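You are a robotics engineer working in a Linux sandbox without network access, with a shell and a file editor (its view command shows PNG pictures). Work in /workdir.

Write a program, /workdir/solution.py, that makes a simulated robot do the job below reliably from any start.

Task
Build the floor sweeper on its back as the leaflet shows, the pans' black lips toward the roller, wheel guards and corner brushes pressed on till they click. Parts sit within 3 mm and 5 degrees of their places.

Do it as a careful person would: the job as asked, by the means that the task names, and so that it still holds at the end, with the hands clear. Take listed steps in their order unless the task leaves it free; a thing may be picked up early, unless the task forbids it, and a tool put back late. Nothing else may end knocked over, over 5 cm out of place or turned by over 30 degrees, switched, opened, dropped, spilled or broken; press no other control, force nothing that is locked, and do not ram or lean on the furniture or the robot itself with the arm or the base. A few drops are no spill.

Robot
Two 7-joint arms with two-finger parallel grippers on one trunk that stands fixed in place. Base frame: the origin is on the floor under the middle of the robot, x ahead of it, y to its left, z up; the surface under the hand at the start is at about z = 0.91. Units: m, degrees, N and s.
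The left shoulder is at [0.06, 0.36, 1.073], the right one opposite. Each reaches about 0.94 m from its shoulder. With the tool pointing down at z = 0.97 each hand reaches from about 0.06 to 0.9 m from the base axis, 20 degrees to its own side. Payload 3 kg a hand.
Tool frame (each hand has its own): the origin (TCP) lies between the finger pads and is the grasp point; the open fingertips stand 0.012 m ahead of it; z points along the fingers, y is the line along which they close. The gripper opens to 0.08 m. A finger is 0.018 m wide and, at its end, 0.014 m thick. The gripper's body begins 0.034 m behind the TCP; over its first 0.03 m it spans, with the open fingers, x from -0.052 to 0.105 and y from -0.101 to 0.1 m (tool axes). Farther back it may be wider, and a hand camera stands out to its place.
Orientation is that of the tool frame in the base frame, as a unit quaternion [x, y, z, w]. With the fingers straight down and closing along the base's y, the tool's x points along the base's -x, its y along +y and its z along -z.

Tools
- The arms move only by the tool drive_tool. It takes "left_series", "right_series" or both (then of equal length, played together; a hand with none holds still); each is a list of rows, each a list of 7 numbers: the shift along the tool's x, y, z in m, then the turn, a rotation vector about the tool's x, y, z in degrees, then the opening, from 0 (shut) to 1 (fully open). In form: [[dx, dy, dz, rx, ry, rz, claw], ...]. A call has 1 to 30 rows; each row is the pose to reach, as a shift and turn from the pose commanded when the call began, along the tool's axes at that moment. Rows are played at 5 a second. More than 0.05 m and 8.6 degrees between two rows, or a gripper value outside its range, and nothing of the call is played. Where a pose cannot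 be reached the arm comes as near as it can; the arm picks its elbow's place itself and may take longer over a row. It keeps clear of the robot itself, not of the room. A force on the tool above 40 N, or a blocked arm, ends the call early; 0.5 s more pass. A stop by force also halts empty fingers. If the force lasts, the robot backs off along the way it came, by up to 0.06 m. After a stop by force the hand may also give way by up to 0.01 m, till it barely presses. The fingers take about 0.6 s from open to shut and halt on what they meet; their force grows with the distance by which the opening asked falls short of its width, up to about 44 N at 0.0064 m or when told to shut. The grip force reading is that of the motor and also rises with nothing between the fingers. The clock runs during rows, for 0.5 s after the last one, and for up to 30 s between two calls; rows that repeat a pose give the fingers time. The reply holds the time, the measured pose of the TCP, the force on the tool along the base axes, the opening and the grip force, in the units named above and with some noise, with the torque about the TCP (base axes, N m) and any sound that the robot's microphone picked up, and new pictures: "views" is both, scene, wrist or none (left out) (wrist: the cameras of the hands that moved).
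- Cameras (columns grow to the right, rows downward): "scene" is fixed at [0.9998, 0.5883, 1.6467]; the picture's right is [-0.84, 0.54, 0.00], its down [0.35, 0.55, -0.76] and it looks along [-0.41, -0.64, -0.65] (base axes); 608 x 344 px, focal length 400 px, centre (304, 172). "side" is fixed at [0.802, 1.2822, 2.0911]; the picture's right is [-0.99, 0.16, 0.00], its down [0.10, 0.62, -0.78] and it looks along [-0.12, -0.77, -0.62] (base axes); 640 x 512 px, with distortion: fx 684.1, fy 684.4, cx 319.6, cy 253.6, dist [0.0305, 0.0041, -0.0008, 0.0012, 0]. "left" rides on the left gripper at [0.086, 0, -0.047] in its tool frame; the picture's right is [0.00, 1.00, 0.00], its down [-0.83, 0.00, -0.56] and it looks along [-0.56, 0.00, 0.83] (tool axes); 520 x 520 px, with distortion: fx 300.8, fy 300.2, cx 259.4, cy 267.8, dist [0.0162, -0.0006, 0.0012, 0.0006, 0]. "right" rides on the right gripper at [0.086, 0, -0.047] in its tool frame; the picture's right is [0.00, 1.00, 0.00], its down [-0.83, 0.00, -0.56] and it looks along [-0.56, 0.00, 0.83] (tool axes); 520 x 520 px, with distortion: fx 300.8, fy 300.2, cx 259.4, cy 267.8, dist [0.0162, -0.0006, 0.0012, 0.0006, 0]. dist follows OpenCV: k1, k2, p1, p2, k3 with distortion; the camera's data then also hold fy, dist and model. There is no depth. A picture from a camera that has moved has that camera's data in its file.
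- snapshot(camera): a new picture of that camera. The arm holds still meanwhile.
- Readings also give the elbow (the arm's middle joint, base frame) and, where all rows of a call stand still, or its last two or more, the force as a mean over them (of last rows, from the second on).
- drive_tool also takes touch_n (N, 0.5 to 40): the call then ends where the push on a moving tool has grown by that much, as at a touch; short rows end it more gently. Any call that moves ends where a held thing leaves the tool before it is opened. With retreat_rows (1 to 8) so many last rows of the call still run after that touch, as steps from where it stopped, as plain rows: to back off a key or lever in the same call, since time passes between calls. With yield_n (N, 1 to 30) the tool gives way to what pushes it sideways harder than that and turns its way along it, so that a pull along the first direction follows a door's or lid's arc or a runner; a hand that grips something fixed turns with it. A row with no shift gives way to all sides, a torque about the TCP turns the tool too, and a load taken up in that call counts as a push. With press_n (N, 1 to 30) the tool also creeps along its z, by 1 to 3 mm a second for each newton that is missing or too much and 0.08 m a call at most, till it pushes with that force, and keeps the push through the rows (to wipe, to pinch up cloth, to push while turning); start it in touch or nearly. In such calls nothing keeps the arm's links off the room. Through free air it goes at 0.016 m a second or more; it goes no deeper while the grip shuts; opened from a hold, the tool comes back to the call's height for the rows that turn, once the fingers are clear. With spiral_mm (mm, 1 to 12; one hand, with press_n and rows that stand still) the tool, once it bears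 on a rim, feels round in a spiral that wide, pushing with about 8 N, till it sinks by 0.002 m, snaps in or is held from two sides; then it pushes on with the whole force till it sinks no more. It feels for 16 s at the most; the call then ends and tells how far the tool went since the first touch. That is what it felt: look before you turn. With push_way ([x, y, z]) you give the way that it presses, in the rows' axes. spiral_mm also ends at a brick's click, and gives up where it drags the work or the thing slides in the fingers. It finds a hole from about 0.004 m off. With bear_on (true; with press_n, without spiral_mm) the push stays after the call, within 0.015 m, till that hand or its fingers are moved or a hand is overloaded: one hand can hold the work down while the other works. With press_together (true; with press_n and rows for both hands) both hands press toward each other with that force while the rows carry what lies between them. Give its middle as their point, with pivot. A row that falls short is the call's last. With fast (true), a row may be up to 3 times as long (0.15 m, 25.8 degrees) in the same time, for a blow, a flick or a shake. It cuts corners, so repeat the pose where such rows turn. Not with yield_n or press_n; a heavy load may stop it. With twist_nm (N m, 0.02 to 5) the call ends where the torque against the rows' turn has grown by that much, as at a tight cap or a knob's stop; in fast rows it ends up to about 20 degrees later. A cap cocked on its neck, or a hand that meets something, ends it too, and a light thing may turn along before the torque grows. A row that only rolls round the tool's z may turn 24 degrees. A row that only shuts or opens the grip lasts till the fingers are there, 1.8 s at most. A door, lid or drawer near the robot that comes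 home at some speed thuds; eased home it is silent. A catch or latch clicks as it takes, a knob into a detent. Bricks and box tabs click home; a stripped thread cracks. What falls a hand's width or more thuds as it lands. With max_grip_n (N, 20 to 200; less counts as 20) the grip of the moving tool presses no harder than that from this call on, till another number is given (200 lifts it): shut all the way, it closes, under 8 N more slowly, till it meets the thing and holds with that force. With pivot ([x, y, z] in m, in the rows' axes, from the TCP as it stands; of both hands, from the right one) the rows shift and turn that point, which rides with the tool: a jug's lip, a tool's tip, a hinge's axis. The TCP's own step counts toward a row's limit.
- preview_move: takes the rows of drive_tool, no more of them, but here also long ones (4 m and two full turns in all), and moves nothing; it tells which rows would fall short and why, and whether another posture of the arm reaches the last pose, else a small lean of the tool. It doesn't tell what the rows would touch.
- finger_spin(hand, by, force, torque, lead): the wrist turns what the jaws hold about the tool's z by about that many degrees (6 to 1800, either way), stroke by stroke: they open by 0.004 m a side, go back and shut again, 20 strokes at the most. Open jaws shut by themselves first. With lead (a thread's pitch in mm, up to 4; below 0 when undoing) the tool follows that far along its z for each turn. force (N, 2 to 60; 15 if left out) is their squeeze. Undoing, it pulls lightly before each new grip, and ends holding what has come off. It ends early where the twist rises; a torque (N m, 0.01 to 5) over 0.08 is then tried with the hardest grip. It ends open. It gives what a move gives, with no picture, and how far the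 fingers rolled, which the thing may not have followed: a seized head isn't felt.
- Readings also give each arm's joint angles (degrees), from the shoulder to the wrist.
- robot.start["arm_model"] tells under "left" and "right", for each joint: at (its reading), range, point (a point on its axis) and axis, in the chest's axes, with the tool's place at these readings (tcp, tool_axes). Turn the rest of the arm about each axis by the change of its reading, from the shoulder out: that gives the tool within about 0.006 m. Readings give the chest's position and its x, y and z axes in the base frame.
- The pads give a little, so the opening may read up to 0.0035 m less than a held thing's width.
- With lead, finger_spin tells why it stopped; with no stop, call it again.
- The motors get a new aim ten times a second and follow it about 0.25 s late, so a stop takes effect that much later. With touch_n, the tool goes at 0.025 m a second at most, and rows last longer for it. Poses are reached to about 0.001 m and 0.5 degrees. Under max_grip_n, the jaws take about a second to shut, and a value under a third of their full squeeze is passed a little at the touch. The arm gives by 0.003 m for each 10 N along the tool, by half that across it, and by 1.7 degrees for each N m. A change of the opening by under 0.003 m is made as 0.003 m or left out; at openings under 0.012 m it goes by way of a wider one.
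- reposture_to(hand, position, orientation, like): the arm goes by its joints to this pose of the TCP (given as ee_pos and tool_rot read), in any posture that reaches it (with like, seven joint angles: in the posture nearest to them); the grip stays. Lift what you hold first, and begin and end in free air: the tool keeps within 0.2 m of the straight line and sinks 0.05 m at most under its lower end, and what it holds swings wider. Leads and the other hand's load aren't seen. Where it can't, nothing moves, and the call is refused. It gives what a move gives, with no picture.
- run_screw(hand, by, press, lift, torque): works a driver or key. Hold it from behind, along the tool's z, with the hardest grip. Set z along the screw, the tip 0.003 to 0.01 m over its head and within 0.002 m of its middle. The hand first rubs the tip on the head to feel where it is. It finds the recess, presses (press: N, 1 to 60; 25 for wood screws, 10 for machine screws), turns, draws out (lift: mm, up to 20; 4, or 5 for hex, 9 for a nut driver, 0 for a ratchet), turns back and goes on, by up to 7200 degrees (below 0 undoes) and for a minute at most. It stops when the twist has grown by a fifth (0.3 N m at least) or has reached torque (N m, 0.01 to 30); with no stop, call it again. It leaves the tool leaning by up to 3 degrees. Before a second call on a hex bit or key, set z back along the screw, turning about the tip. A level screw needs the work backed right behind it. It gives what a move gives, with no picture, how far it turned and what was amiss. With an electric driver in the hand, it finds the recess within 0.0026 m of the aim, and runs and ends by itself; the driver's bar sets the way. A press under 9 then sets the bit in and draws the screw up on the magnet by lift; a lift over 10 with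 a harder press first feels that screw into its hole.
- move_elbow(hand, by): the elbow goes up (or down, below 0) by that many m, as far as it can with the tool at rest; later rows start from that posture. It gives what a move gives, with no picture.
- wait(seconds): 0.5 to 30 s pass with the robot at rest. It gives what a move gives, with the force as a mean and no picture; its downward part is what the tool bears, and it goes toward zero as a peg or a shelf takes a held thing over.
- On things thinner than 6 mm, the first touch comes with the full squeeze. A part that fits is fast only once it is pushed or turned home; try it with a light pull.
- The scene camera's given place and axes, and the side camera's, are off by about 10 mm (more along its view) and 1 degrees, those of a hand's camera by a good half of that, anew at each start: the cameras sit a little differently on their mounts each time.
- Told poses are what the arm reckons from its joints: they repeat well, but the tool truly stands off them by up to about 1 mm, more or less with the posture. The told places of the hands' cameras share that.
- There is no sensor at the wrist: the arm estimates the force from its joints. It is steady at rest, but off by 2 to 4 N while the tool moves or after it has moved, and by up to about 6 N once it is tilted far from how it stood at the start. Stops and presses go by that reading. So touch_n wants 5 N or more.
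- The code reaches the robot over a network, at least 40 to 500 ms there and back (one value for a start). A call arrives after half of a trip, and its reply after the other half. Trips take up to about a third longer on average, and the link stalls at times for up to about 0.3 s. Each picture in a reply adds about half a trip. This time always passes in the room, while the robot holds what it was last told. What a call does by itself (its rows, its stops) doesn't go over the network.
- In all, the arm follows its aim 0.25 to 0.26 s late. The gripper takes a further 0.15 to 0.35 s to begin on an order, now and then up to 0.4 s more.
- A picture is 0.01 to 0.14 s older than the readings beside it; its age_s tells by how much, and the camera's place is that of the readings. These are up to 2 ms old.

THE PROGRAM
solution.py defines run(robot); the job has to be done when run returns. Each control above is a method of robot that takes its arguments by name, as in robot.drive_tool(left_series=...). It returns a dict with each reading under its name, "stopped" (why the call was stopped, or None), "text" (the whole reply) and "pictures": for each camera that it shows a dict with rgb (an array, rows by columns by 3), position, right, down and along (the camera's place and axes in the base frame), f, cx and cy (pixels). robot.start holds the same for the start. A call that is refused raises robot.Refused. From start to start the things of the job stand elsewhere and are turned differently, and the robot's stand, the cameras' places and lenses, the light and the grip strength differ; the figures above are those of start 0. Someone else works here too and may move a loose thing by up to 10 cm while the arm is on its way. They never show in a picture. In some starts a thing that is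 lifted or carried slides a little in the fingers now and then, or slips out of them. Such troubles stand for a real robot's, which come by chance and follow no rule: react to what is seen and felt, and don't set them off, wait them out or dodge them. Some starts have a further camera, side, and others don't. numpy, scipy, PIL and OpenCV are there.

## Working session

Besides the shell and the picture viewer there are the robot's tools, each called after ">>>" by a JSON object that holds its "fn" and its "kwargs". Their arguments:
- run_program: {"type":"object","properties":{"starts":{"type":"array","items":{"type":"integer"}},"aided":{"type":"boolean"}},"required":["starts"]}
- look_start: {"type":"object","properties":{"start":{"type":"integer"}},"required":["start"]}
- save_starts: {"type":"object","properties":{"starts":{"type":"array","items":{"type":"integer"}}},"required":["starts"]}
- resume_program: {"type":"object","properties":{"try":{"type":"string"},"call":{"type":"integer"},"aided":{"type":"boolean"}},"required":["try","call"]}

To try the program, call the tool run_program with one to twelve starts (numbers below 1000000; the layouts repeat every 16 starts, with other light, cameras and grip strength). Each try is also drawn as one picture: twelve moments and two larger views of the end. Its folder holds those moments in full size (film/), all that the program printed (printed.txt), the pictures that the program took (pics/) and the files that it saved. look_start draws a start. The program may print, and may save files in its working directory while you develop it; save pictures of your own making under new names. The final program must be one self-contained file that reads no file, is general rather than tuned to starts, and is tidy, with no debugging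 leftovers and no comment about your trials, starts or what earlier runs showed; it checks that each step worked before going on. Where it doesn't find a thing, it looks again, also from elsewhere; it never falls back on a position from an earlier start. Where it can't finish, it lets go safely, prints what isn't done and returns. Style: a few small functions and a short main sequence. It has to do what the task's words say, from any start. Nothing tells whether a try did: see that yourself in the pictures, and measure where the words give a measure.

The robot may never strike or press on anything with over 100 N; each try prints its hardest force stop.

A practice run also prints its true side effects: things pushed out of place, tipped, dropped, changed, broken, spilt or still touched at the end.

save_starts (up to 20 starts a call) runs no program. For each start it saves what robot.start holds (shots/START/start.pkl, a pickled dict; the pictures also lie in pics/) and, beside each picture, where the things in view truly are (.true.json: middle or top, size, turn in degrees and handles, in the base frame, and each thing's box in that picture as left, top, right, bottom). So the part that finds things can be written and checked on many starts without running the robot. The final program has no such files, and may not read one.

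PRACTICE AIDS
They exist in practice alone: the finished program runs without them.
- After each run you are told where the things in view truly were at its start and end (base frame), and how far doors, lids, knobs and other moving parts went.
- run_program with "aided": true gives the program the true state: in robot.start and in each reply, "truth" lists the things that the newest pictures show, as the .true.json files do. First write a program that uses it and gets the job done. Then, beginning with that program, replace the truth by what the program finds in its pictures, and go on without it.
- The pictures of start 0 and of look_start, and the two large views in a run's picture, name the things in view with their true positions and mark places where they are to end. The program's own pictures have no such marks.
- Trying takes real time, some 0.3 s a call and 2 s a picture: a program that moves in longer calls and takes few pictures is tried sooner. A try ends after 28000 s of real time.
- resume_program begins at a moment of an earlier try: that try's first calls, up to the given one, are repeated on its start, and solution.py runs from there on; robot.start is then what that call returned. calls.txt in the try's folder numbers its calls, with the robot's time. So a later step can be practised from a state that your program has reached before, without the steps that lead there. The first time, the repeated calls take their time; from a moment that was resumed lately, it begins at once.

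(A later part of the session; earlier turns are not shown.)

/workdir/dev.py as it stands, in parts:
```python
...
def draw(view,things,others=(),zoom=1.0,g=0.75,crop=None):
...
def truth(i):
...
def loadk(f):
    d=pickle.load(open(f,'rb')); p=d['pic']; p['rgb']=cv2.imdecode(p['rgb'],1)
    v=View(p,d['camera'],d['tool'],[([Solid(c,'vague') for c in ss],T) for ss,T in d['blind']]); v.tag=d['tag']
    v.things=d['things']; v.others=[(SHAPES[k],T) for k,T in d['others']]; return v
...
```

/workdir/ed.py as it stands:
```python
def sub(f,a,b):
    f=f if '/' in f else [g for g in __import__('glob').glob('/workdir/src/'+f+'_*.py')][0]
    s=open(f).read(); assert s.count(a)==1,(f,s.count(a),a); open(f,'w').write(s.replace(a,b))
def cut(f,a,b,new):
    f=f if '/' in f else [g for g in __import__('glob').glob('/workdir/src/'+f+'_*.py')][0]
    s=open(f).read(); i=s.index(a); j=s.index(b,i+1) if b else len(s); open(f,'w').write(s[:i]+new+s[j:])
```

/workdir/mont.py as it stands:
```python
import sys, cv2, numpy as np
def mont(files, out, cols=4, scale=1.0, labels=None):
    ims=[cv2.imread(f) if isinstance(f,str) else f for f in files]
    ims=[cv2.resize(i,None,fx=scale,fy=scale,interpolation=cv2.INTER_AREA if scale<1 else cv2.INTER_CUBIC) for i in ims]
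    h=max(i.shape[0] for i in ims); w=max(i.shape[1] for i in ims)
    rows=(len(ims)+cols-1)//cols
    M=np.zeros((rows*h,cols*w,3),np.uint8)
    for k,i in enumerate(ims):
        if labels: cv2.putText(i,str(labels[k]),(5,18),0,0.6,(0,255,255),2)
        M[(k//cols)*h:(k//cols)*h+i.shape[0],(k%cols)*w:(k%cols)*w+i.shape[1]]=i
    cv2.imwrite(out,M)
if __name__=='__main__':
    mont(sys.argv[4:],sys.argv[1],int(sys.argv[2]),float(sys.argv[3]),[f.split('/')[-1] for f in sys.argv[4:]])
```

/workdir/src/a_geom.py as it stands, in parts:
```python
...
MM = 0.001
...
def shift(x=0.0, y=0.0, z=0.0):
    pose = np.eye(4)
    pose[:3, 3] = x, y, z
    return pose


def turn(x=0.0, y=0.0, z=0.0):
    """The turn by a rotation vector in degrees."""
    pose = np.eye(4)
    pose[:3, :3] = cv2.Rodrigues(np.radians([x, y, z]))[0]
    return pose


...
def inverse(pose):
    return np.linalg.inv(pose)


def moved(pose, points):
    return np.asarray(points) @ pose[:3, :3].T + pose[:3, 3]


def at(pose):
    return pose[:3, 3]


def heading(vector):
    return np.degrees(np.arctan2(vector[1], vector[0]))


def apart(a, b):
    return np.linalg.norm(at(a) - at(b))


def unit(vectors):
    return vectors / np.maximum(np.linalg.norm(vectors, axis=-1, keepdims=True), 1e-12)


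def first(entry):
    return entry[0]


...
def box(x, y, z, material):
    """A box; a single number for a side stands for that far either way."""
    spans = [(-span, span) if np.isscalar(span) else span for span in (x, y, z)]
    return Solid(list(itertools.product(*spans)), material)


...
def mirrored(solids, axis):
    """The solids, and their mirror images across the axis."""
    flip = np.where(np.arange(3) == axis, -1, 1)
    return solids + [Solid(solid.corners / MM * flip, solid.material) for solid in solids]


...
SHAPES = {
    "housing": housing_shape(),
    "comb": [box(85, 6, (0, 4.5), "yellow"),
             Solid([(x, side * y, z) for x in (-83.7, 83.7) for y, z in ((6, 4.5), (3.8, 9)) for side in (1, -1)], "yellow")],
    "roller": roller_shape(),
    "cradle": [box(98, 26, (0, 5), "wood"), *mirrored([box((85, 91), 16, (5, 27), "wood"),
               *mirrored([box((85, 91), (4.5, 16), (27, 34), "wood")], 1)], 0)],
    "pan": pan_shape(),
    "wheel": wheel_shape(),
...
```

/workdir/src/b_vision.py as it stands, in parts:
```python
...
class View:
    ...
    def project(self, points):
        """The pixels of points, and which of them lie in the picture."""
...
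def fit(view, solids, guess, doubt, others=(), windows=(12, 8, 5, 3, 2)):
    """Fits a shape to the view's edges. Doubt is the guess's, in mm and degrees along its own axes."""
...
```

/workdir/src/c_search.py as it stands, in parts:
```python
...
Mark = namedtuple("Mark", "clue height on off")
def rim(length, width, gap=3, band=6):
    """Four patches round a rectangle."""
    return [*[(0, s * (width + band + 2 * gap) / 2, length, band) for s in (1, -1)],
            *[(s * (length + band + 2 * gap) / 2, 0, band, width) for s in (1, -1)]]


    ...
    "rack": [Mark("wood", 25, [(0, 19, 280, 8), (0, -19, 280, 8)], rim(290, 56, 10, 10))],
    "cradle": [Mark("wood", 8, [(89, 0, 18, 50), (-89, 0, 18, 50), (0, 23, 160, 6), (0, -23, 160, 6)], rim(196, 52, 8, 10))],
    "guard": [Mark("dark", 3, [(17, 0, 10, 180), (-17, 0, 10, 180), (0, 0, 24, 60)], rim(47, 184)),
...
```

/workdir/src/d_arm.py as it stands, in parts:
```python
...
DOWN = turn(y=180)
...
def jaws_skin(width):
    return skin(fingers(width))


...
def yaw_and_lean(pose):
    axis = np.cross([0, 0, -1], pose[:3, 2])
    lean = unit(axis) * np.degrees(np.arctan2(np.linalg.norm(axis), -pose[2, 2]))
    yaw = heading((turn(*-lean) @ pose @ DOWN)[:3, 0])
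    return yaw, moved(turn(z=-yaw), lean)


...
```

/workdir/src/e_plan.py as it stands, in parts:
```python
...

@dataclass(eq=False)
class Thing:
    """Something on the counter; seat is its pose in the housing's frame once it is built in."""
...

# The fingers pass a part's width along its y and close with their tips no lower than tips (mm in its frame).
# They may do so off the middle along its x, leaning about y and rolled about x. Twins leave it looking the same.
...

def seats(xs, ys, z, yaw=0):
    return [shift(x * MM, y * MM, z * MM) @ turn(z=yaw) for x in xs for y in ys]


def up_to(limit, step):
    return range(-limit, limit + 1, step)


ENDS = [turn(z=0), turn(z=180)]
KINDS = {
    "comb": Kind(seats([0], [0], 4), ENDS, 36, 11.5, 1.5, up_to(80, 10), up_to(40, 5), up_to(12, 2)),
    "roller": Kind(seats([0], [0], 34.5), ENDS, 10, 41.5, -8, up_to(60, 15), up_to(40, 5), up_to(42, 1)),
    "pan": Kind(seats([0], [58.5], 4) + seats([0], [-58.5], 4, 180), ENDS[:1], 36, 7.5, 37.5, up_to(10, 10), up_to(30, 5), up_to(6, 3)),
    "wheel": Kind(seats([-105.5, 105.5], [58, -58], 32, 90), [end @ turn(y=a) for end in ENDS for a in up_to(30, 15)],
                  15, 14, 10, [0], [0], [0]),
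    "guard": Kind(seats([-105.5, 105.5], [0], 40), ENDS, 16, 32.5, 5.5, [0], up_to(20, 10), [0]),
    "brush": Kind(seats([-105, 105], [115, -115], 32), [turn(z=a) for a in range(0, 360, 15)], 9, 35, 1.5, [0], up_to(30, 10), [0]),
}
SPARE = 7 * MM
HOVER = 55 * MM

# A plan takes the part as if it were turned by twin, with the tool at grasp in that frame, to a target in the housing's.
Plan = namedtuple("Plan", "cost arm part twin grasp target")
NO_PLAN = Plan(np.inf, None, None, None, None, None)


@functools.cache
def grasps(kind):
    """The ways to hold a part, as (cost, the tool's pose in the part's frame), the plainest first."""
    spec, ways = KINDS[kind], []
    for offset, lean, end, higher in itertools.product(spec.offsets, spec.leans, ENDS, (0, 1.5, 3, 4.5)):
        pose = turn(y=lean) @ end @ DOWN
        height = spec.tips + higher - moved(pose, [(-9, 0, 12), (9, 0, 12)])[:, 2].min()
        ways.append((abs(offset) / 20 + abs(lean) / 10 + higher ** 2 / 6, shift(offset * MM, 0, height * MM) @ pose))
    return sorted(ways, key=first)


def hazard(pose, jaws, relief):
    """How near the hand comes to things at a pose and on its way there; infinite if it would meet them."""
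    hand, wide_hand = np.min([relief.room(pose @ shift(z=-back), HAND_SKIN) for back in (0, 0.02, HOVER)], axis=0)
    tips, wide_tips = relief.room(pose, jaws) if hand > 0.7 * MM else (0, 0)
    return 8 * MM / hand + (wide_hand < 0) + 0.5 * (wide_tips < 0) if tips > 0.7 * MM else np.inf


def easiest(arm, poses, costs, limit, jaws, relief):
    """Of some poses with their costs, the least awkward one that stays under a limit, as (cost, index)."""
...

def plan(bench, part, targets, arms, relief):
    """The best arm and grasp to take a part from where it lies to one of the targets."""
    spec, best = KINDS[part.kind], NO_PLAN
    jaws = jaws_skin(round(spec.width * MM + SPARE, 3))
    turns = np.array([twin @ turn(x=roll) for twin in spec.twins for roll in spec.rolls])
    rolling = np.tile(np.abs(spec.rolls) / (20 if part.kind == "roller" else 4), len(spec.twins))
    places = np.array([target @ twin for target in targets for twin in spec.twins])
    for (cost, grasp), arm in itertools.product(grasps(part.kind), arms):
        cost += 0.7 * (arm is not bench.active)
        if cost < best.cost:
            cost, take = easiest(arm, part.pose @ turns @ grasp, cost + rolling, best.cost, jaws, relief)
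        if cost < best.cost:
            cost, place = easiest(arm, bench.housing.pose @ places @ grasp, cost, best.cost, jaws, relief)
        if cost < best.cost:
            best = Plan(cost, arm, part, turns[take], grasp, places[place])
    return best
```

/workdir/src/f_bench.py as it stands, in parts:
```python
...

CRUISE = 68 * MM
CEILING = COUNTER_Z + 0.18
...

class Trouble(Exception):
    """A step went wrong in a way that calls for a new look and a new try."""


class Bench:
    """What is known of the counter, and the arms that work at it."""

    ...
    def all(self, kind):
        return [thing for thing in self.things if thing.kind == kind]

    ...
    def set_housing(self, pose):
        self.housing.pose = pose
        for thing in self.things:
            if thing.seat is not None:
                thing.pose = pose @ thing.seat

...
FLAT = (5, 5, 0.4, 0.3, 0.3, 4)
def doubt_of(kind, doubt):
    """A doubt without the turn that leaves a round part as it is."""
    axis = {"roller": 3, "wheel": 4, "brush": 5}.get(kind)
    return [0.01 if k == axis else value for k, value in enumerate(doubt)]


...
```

View /workdir/v/a.png

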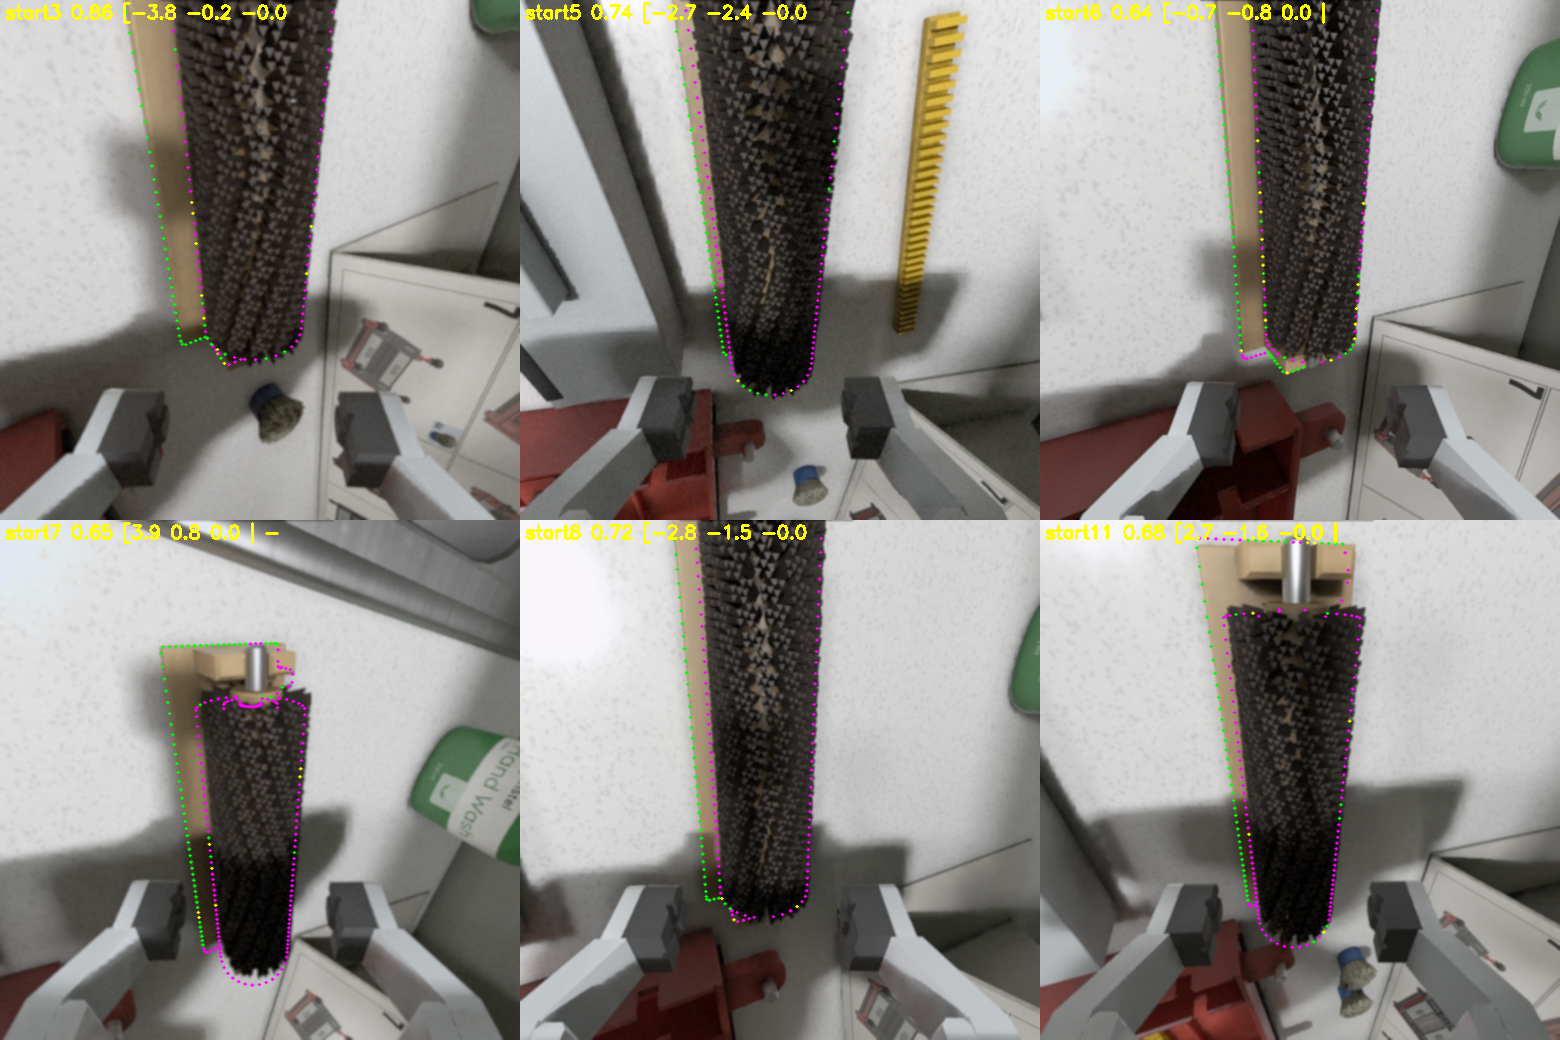

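```bash
cd /workdir && python3 - <<'E'
from ed import *
sub('c','''rim(196, 52, 8, 10))],''','''rim(202, 54, 8, 10)),
               Mark("dark", 30, [(0, 0, 156, 38)], rim(160, 50, 8, 10))],''')
sub('c','[(89, 0, 18, 50), (-89, 0, 18, 50), (0, 23, 160, 6), (0, -23, 160, 6)]','[(91, 0, 20, 52), (-91, 0, 20, 52), (0, 24, 160, 6), (0, -24, 160, 6)]')
E
cat > t12.py <<'E'
from dev import *
D=[]
for run in ('015_start3','015_start5','015_start6','015_start7','015_start8','015_start11','009_start1','014_start12'):
    s=int(run.split('start')[1]); T=truth(s)['roller'][0]; vs=[loadk(f) for f in sorted(glob.glob(f'runs/{run}/k0[01]*_survey.pkl'))]
    vs=[v for v in vs if v.project(moved(T,[(x,y,0) for x in(-.1,.1) for y in (-.03,.03)]))[1].all()]
    vs.sort(key=lambda v:unit(at(T)-at(v.camera))[2]); D+=[(v,T) for v in vs[:2]]
R=SHAPES['roller']
def shape(p): return [box(p[0],p[1],(0,p[2]),"wood"),*mirrored([box((p[3],p[4]),p[5],(p[2],27),"wood"),*mirrored([box((p[3],p[4]),(4.5,p[5]),(27,p[6]),"wood")],1)],0)]
def sc(p): S=shape(p); return np.mean([fit(v,S,T,(2,2,.2,.2,.2,1),[(R,T@shift(z=.03))],(4,2)).score for v,T in D])
p=[101,27,5,85,91,16,34]; b=sc(p); print(len(D),b)
for it in range(2):
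  for i in range(7):
    for d in(1,-1):
        while True:
            q=list(p); q[i]+=d; s=sc(q)
            if s>b+.002: p,b=q,s
            else: break
  print(p,b,flush=True)
S=shape(p); mont([draw(v,[(S,(F:=fit(v,S,T,FLAT,[(R,T@shift(z=.03))]).pose)),(R,fit(v,R,F@shift(z=.03),doubt_of('roller',FLAT),[(S,F)]).pose)],zoom=1.6,crop=520) for v,T in D[::2][:6]],'v/a.png',3,1,['']*6)
E
python3 t12.py
```

```text
16 0.3623977198454556
[94, 25, 5, 85, 92, 16, 34] 0.880077829768823
[94, 27, 5, 85, 92, 16, 34] 0.8967290131032242
```

View /workdir/v/a.png

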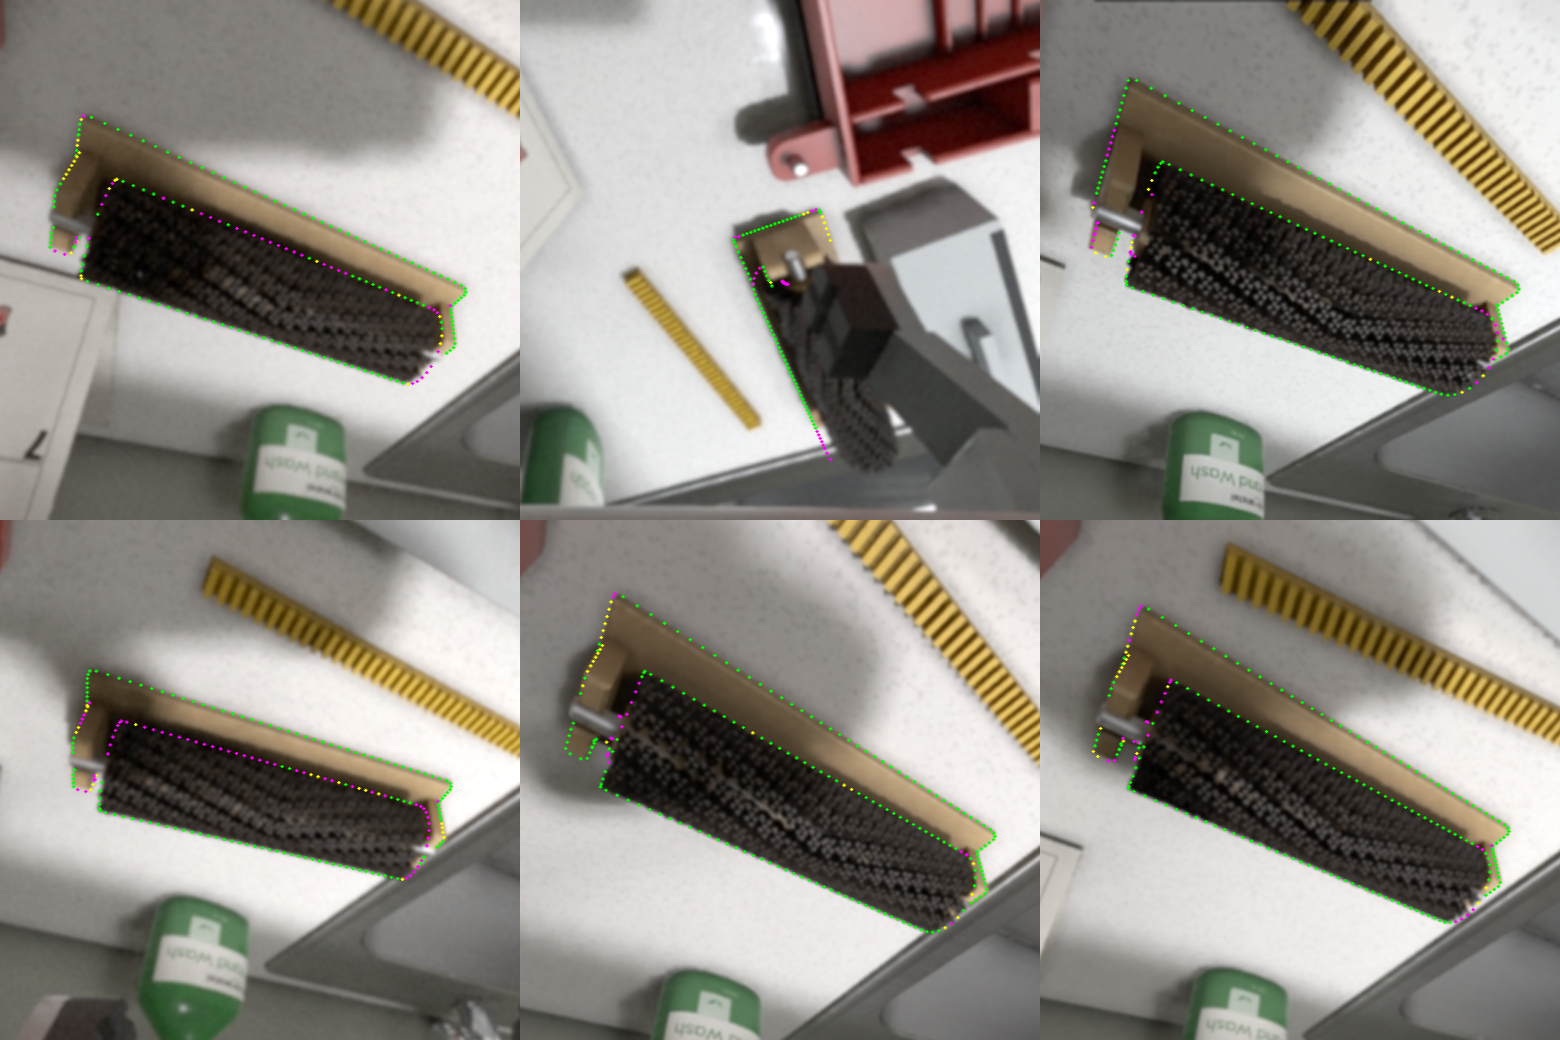

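```bash
cd /workdir && python3 - <<'E'
from ed import *
cut('a','''    "cradle": [box(98''','''    "pan": pan_shape''','''    "cradle": [box(94, 26.5, (0, 5), "wood"), *mirrored([box((85, 92), 16, (5, 27), "wood"),
               *mirrored([box((85, 92), (4.5, 16), (27, 34), "wood")], 1)], 0)],
''')
sub('c','[(91, 0, 20, 52), (-91, 0, 20, 52), (0, 24, 160, 6), (0, -24, 160, 6)], rim(202, 54, 8, 10))','[(87, 0, 14, 52), (-87, 0, 14, 52), (0, 24, 160, 6), (0, -24, 160, 6)], rim(188, 54, 8, 10))')
cut('e','# The fingers pass a part','def hazard','''def seats(xs, ys, z, yaw=0):
    return [shift(x * MM, y * MM, z * MM) @ turn(z=yaw) for x in xs for y in ys]


def up_to(limit, step):
    return np.arange(-limit, limit + step / 2, step)


ENDS = (turn(z=0), turn(z=180))


@dataclass
class Kind:
    """How a kind of part is held and where it goes; in mm and degrees in its own frame."""
    seats: list  # its places in the housing's frame
    depth: float  # how far above its seat it can first meet the housing
    ends: tuple  # two points of it that tell whether it is down
    width: float  # what the fingers close on, along its y
    tips: float  # how low the fingertips may go
    twins: tuple = ENDS  # turns that leave it looking the same
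    offsets: tuple = (0,)  # places along its x where it may be held
    leans: tuple = (0,)  # turns of the tool about its y
    rolls: tuple = (0,)  # turns of the tool about its x, which the closing fingers make it follow
    clicks: bool = False


LONG = ((-85, 0, 0), (85, 0, 0))
KINDS = {
    "comb": Kind(seats([0], [0], 4), 36, LONG, 11.5, 1.5, ENDS, up_to(80, 10), up_to(40, 5), up_to(12, 2)),
    "roller": Kind(seats([0], [0], 34.5), 10, LONG, 41.5, -8, ENDS, up_to(60, 15), up_to(40, 5), up_to(42, 1)),
    "pan": Kind(seats([0], [58.5], 4) + seats([0], [-58.5], 4, 180), 36, LONG, 7.5, 37.5,
                ENDS[:1], up_to(10, 10), up_to(30, 5), up_to(6, 3)),
    "wheel": Kind(seats([-105.5, 105.5], [58, -58], 32, 90), 15, ((0, -17, 0), (0, 17, 0)), 14, 10,
                  tuple(end @ turn(y=a) for end in ENDS for a in up_to(30, 15))),
    "guard": Kind(seats([-105.5, 105.5], [0], 40), 16, ((0, -40, 0), (0, 40, 0)), 32.5, 5.5, leans=up_to(20, 10), clicks=True),
    "brush": Kind(seats([-105, 105], [115, -115], 32), 9, ((0, 0, 0), (0, 0, 0)), 35, 5.5,
                  tuple(turn(z=a) for a in range(0, 360, 15)), leans=up_to(30, 10), clicks=True),
}
SPARE = 7 * MM
HOVER = 55 * MM

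# A plan takes a part as if it were turned by twin, with the tool at grasp in that frame, to a target in the
# housing's frame. With a skew, the closing fingers only swing the part round by that angle.
Plan = namedtuple("Plan", "cost arm part twin grasp target skew")
NO_PLAN = Plan(np.inf, None, None, None, None, None, 0)


def opening_for(kind, skew=0):
    return round(KINDS[kind].width * MM + SPARE + abs(skew) * 0.5 * MM, 3)


def about(point, rotation):
    return shift(*point) @ rotation @ shift(*-np.array(point))


@functools.cache
def grasps(kind):
    """The ways to hold a part, as (cost, the tool's pose in the part's frame), the plainest first."""
    spec, ways = KINDS[kind], []
    for offset, lean, end, higher in itertools.product(spec.offsets, spec.leans, ENDS, (0, 1.5, 3, 4.5)):
        pose = turn(y=lean) @ end @ DOWN
        height = spec.tips + higher - moved(pose, [(-9, 0, 12), (9, 0, 12)])[:, 2].min()
        ways.append((abs(offset) / 20 + abs(lean) / 10 + higher ** 2 / 6, shift(offset * MM, 0, height * MM) @ pose))
    return sorted(ways, key=first)


@functools.cache
def ways_round(kind, offset, skew):
    """The turns of a part that the fingers may take it as having, and their costs."""
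    spec, is_round = KINDS[kind], kind == "roller"
    point = (offset, 0, 0 if is_round else (spec.tips + 4) * MM)
    turns = [twin @ about(point, turn(z=skew) @ turn(x=roll)) for twin in spec.twins for roll in spec.rolls]
    return np.array(turns), np.tile(np.abs(spec.rolls) / (20 if is_round else 4), len(spec.twins))


''')
cut('e','def plan(',None,'''def plan(bench, part, targets, relief, skew=0):
    """The best arm and grasp to take a part from where it lies to one of the targets."""
    best, jaws = NO_PLAN, jaws_skin(opening_for(part.kind, skew))
    places = np.array([target @ twin for target in targets for twin in KINDS[part.kind].twins])
    for (cost, grasp), arm in itertools.product(grasps(part.kind), bench.arms):
        turns, costs = ways_round(part.kind, grasp[0, 3], skew)
        cost += 0.7 * (arm is not bench.active)
        if cost < best.cost:
            cost, take = easiest(arm, part.pose @ turns @ grasp, cost + costs, best.cost, jaws, relief)
        if cost < best.cost:
            cost, place = easiest(arm, bench.housing.pose @ places @ grasp, cost, best.cost, jaws, relief)
        if cost < best.cost:
            best = Plan(cost, arm, part, turns[take], grasp, places[place], skew)
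    return best


def free_seats(bench, kind):
    taken = [part.seat for part in bench.all(kind) if part.seat is not None]
    return [seat for seat in KINDS[kind].seats if all(apart(seat, other) > 0.01 for other in taken)]


def choose(bench, kind):
    """The next move for a kind of part: straight to a seat, else by way of a ledge or a swing."""
    loose = [(part, bench.relief(part)) for part in bench.all(kind) if part.seat is None]
    if not loose:
        raise Trouble(f"no {kind} is to be seen")
    ways = [[plan(bench, part, [seat], relief) for seat in free_seats(bench, kind)] for part, relief in loose]
    rows, columns = linear_sum_assignment([[min(way.cost, 100) for way in row] for row in ways])
    best = min((ways[row][column] for row, column in zip(rows, columns)), key=first)
    ledges = seats([-105.5, 105.5], [30, -30], 40)
    for (part, relief), skews in itertools.product(loose, ((0,), (10, -10), (15, -15), (20, -20))):
        if best is NO_PLAN:
            targets = ledges if kind == "comb" else free_seats(bench, kind)
            best = min((plan(bench, part, targets, relief, skew) for skew in skews), key=first)
    if best is NO_PLAN:
        raise Trouble(f"no hand gets at the {kind}")
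    return best
''')
sub('e','''@dataclass(eq=False)
class Thing:''','''class Trouble(Exception):
    """A step went wrong in a way that calls for a new look and a new try."""


@dataclass(eq=False)
class Thing:''')
sub('f','''class Trouble(Exception):
    """A step went wrong in a way that calls for a new look and a new try."""


''','')
sub('f','CRUISE = 68 * MM','CRUISE = 74 * MM')
E
cat > t3.py <<'E'
from dev import *
import sys
class R: pass
def mock(s):
    r=R(); r.start=pickle.load(open(f'shots/{s}/start.pkl','rb')); b=Bench(r)
    tr=truth(s); H=tr['housing'][0]
    if H[:2,1]@at(H)[:2]<0: H=H@turn(z=180)
    ym=max(at(inverse(H)@T)[1] for T in tr['brush'] if at(inverse(H)@T)[0]<.3)
    b.housing.pose=H; b.things+=[Thing('leaflet',H@shift(0.09,max(0.245,ym+.04))),Thing('bottle',H@shift(-.26,.36))]
    for k,v in tr.items():
        for T in v:
            if k=='roller': b.things+=[Thing('cradle',T),Thing(k,T@shift(z=.03))]
            elif k=='wheel': b.things.append(Thing(k,T@shift(z=.032)@turn(z=90)))
            elif k=='rack': b.things.append(Thing(k,T@turn(z=90)))
            elif k!='housing': b.things.append(Thing(k,T))
    return b
if __name__=='__main__':
  for s in map(int,sys.argv[1:]):
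    b=mock(s); H=b.housing.pose; out=[]; t0=time.time()
    for k in KINDS:
        for _ in range(6):
            if not free_seats(b,k): break
            try: P=choose(b,k)
            except Trouble:
                p=[p for p in b.all(k) if p.seat is None][0]; out.append(k+':NONE(%d,%d)'%tuple(at(inverse(H)@p.pose)[:2]*1000)); p.seat=free_seats(b,k)[0]; b.set_housing(H); continue
            p=P.part; y,l=yaw_and_lean(p.pose@P.twin@P.grasp); b.active=P.arm
            out.append('%s%s%.1f'%(k[0],P.arm.side[0].upper(),P.cost)+('(%d,%d,%d)'%(P.grasp[0,3]*1000,*l[1::-1].round()) if (abs(l).max()>1 or abs(P.grasp[0,3])>.001) and k!='wheel' else ''))
            if P.skew:
                out[-1]+='SKEW%d'%P.skew; T=p.pose@P.twin; p.pose=shift(*at(T))@turn(z=heading(T[:3,0])); b.all('cradle')[0].pose=p.pose@shift(z=-.03)
            elif min(apart(P.target,t) for t in KINDS[k].seats)>.01: out[-1]+='LEDGE'; p.pose=H@P.target
            else: p.seat=P.target; b.set_housing(H)
    print(s,'%.0fs'%(time.time()-t0),'H(%d,%d,%d)'%(*at(H)[:2]*1000,heading(H[:3,1])),*out,flush=True)
E
mv src/g_work.py g_old.py
(python3 t3.py 0 1 2 3 4 5 6 7 > a.txt 2>&1 &  python3 t3.py 8 9 10 11 12 13 14 15 > b.txt 2>&1; wait); cat a.txt b.txt
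```

```text
0 11s H(655,-87,-45) cR11.1(-80,-10,-6)LEDGE cR1.9 rR7.9(-60,-19,-21) pL1.8 pL5.5(0,30,0) wL0.6 wL0.6 wL1.5 wR1.6 gR0.9 gR1.1 bR0.6 bR0.6 bR1.4 bR2.6(0,-10,0)
1 10s H(637,72,-42) cL5.7(0,15,0) rL15.2(45,13,38)SKEW-10 rL14.3(-60,13,37) pL1.0 pL0.9 wL0.5 wL0.5 wL0.6 wL0.5 gL0.9 gL1.7 bL0.4 bL0.4 bL1.2 bR1.6
2 49s H(662,2,-44) cR4.4(-10,0,-2) rL18.1(-60,24,22)SKEW-10 rL17.4(-60,24,22) pL0.9 pL1.4 wL0.6 wL0.6 wL0.6 wL1.5 gL0.9 gL1.5 bR1.1 bR0.6 bR0.7 brush:NONE(313,295)
3 12s H(634,1,-46) cL12.0(-70,10,0) rL8.1(-45,9,32) pL0.9 pL1.0 wL0.6 wL0.6 wL0.5 wL0.8 gL1.0 gL1.5 bL0.4 bR1.4 bR1.2 bR6.2(0,-30,0)
4 7s H(454,468,-1) cL6.0(0,0,4) rL0.8 pL0.8 pL0.9 wL0.6 wL0.6 wL0.7 wL0.7 gL0.9 gL1.6 bL0.5 bL0.6 bL0.6 bR1.2
5 7s H(581,-3,-49) cR16.4(-60,-20,-8) rL4.9(-30,5,12) pL0.7 pL1.0 wL0.6 wL0.6 wL0.6 wL0.7 gL0.9 gL1.5 bL0.4 bL1.0 bL1.1 bR1.7
6 9s H(723,59,-47) cL11.8(-50,10,6) rL8.8(-60,14,29) pL1.0 pL3.5(0,20,0) wL0.5 wL0.5 wL0.5 wL1.4 gL1.0 gL1.6 bL0.4 bL0.5 bR1.3 bL6.4(0,30,0)
7 6s H(615,108,-42) cL8.0(-50,0,4) rL2.9(0,0,27) pL0.9 pL0.9 wL0.5 wL0.6 wL0.6 wL0.6 gL1.1 gL1.7 bL0.5 bL0.6 bL0.5 bR1.2
8 13s H(673,56,-44) cL15.8(-10,20,6) rL6.8(15,24,18) pL0.9 pL1.0 wL0.5 wL0.6 wL0.6 wL0.6 gL1.0 gR1.5 bR0.4 bR0.5 bL1.1 bL2.2(0,-10,0)
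9 11s H(647,134,-49) cL13.2(20,10,2) rL6.6(-30,20,10) pL1.0 pL1.0 wL0.5 wL0.5 wL0.5 wL0.5 gL1.1 gL1.6 bL0.4 bL0.4 bL0.5 bR1.2
10 18s H(643,2,-46) cL12.7(-70,5,6) rL11.8(60,9,37)SKEW-10 rL13.6(-60,13,36) pL1.0 pL2.7(0,15,0) wL0.6 wL0.6 wL0.6 wL0.7 gL1.0 gR1.5 bR0.6 bR0.7 bR0.8 bR3.2(0,10,0)
11 10s H(613,96,-40) cL8.4(40,0,4) rL2.5(0,0,13) pL0.9 pL0.9 wL0.5 wL0.6 wL0.6 wL0.5 gL1.0 gR1.5 bR0.4 bR0.9 bL1.1 bL0.6
12 6s H(462,454,0) cL5.4(0,0,-4) rL0.8 pL0.9 pL0.8 wL0.7 wL0.7 wL0.7 wL0.8 gL0.8 gL1.6 bL0.5 bL0.6 bL0.6 bL1.7(0,10,0)
13 5s H(598,36,-46) cR12.0(50,-25,-4) rL3.4(0,5,8) pL0.8 pL1.0 wL0.6 wL0.6 wL0.6 wL0.8 gL1.0 gL1.6 bL0.5 bR1.4 bR0.8 bR1.1
14 8s H(634,23,-44) cL8.3(-50,0,4) rL5.3(-15,9,24) pL0.8 pL0.9 wL0.6 wL0.6 wL0.7 wL0.8 gL1.0 gR1.5 bR0.4 bR0.7 bR0.8 bL2.3(0,-10,0)
15 16s H(641,74,-42) cL9.5(-80,5,4)LEDGE cL2.2 rL7.4(60,15,12) pL1.0 pL1.4(0,5,0) wL0.6 wL0.6 wL0.6 wL0.6 gL1.0 gL1.6 bL0.5 bR1.4 bR1.2 bL2.4(0,-10,0)
```

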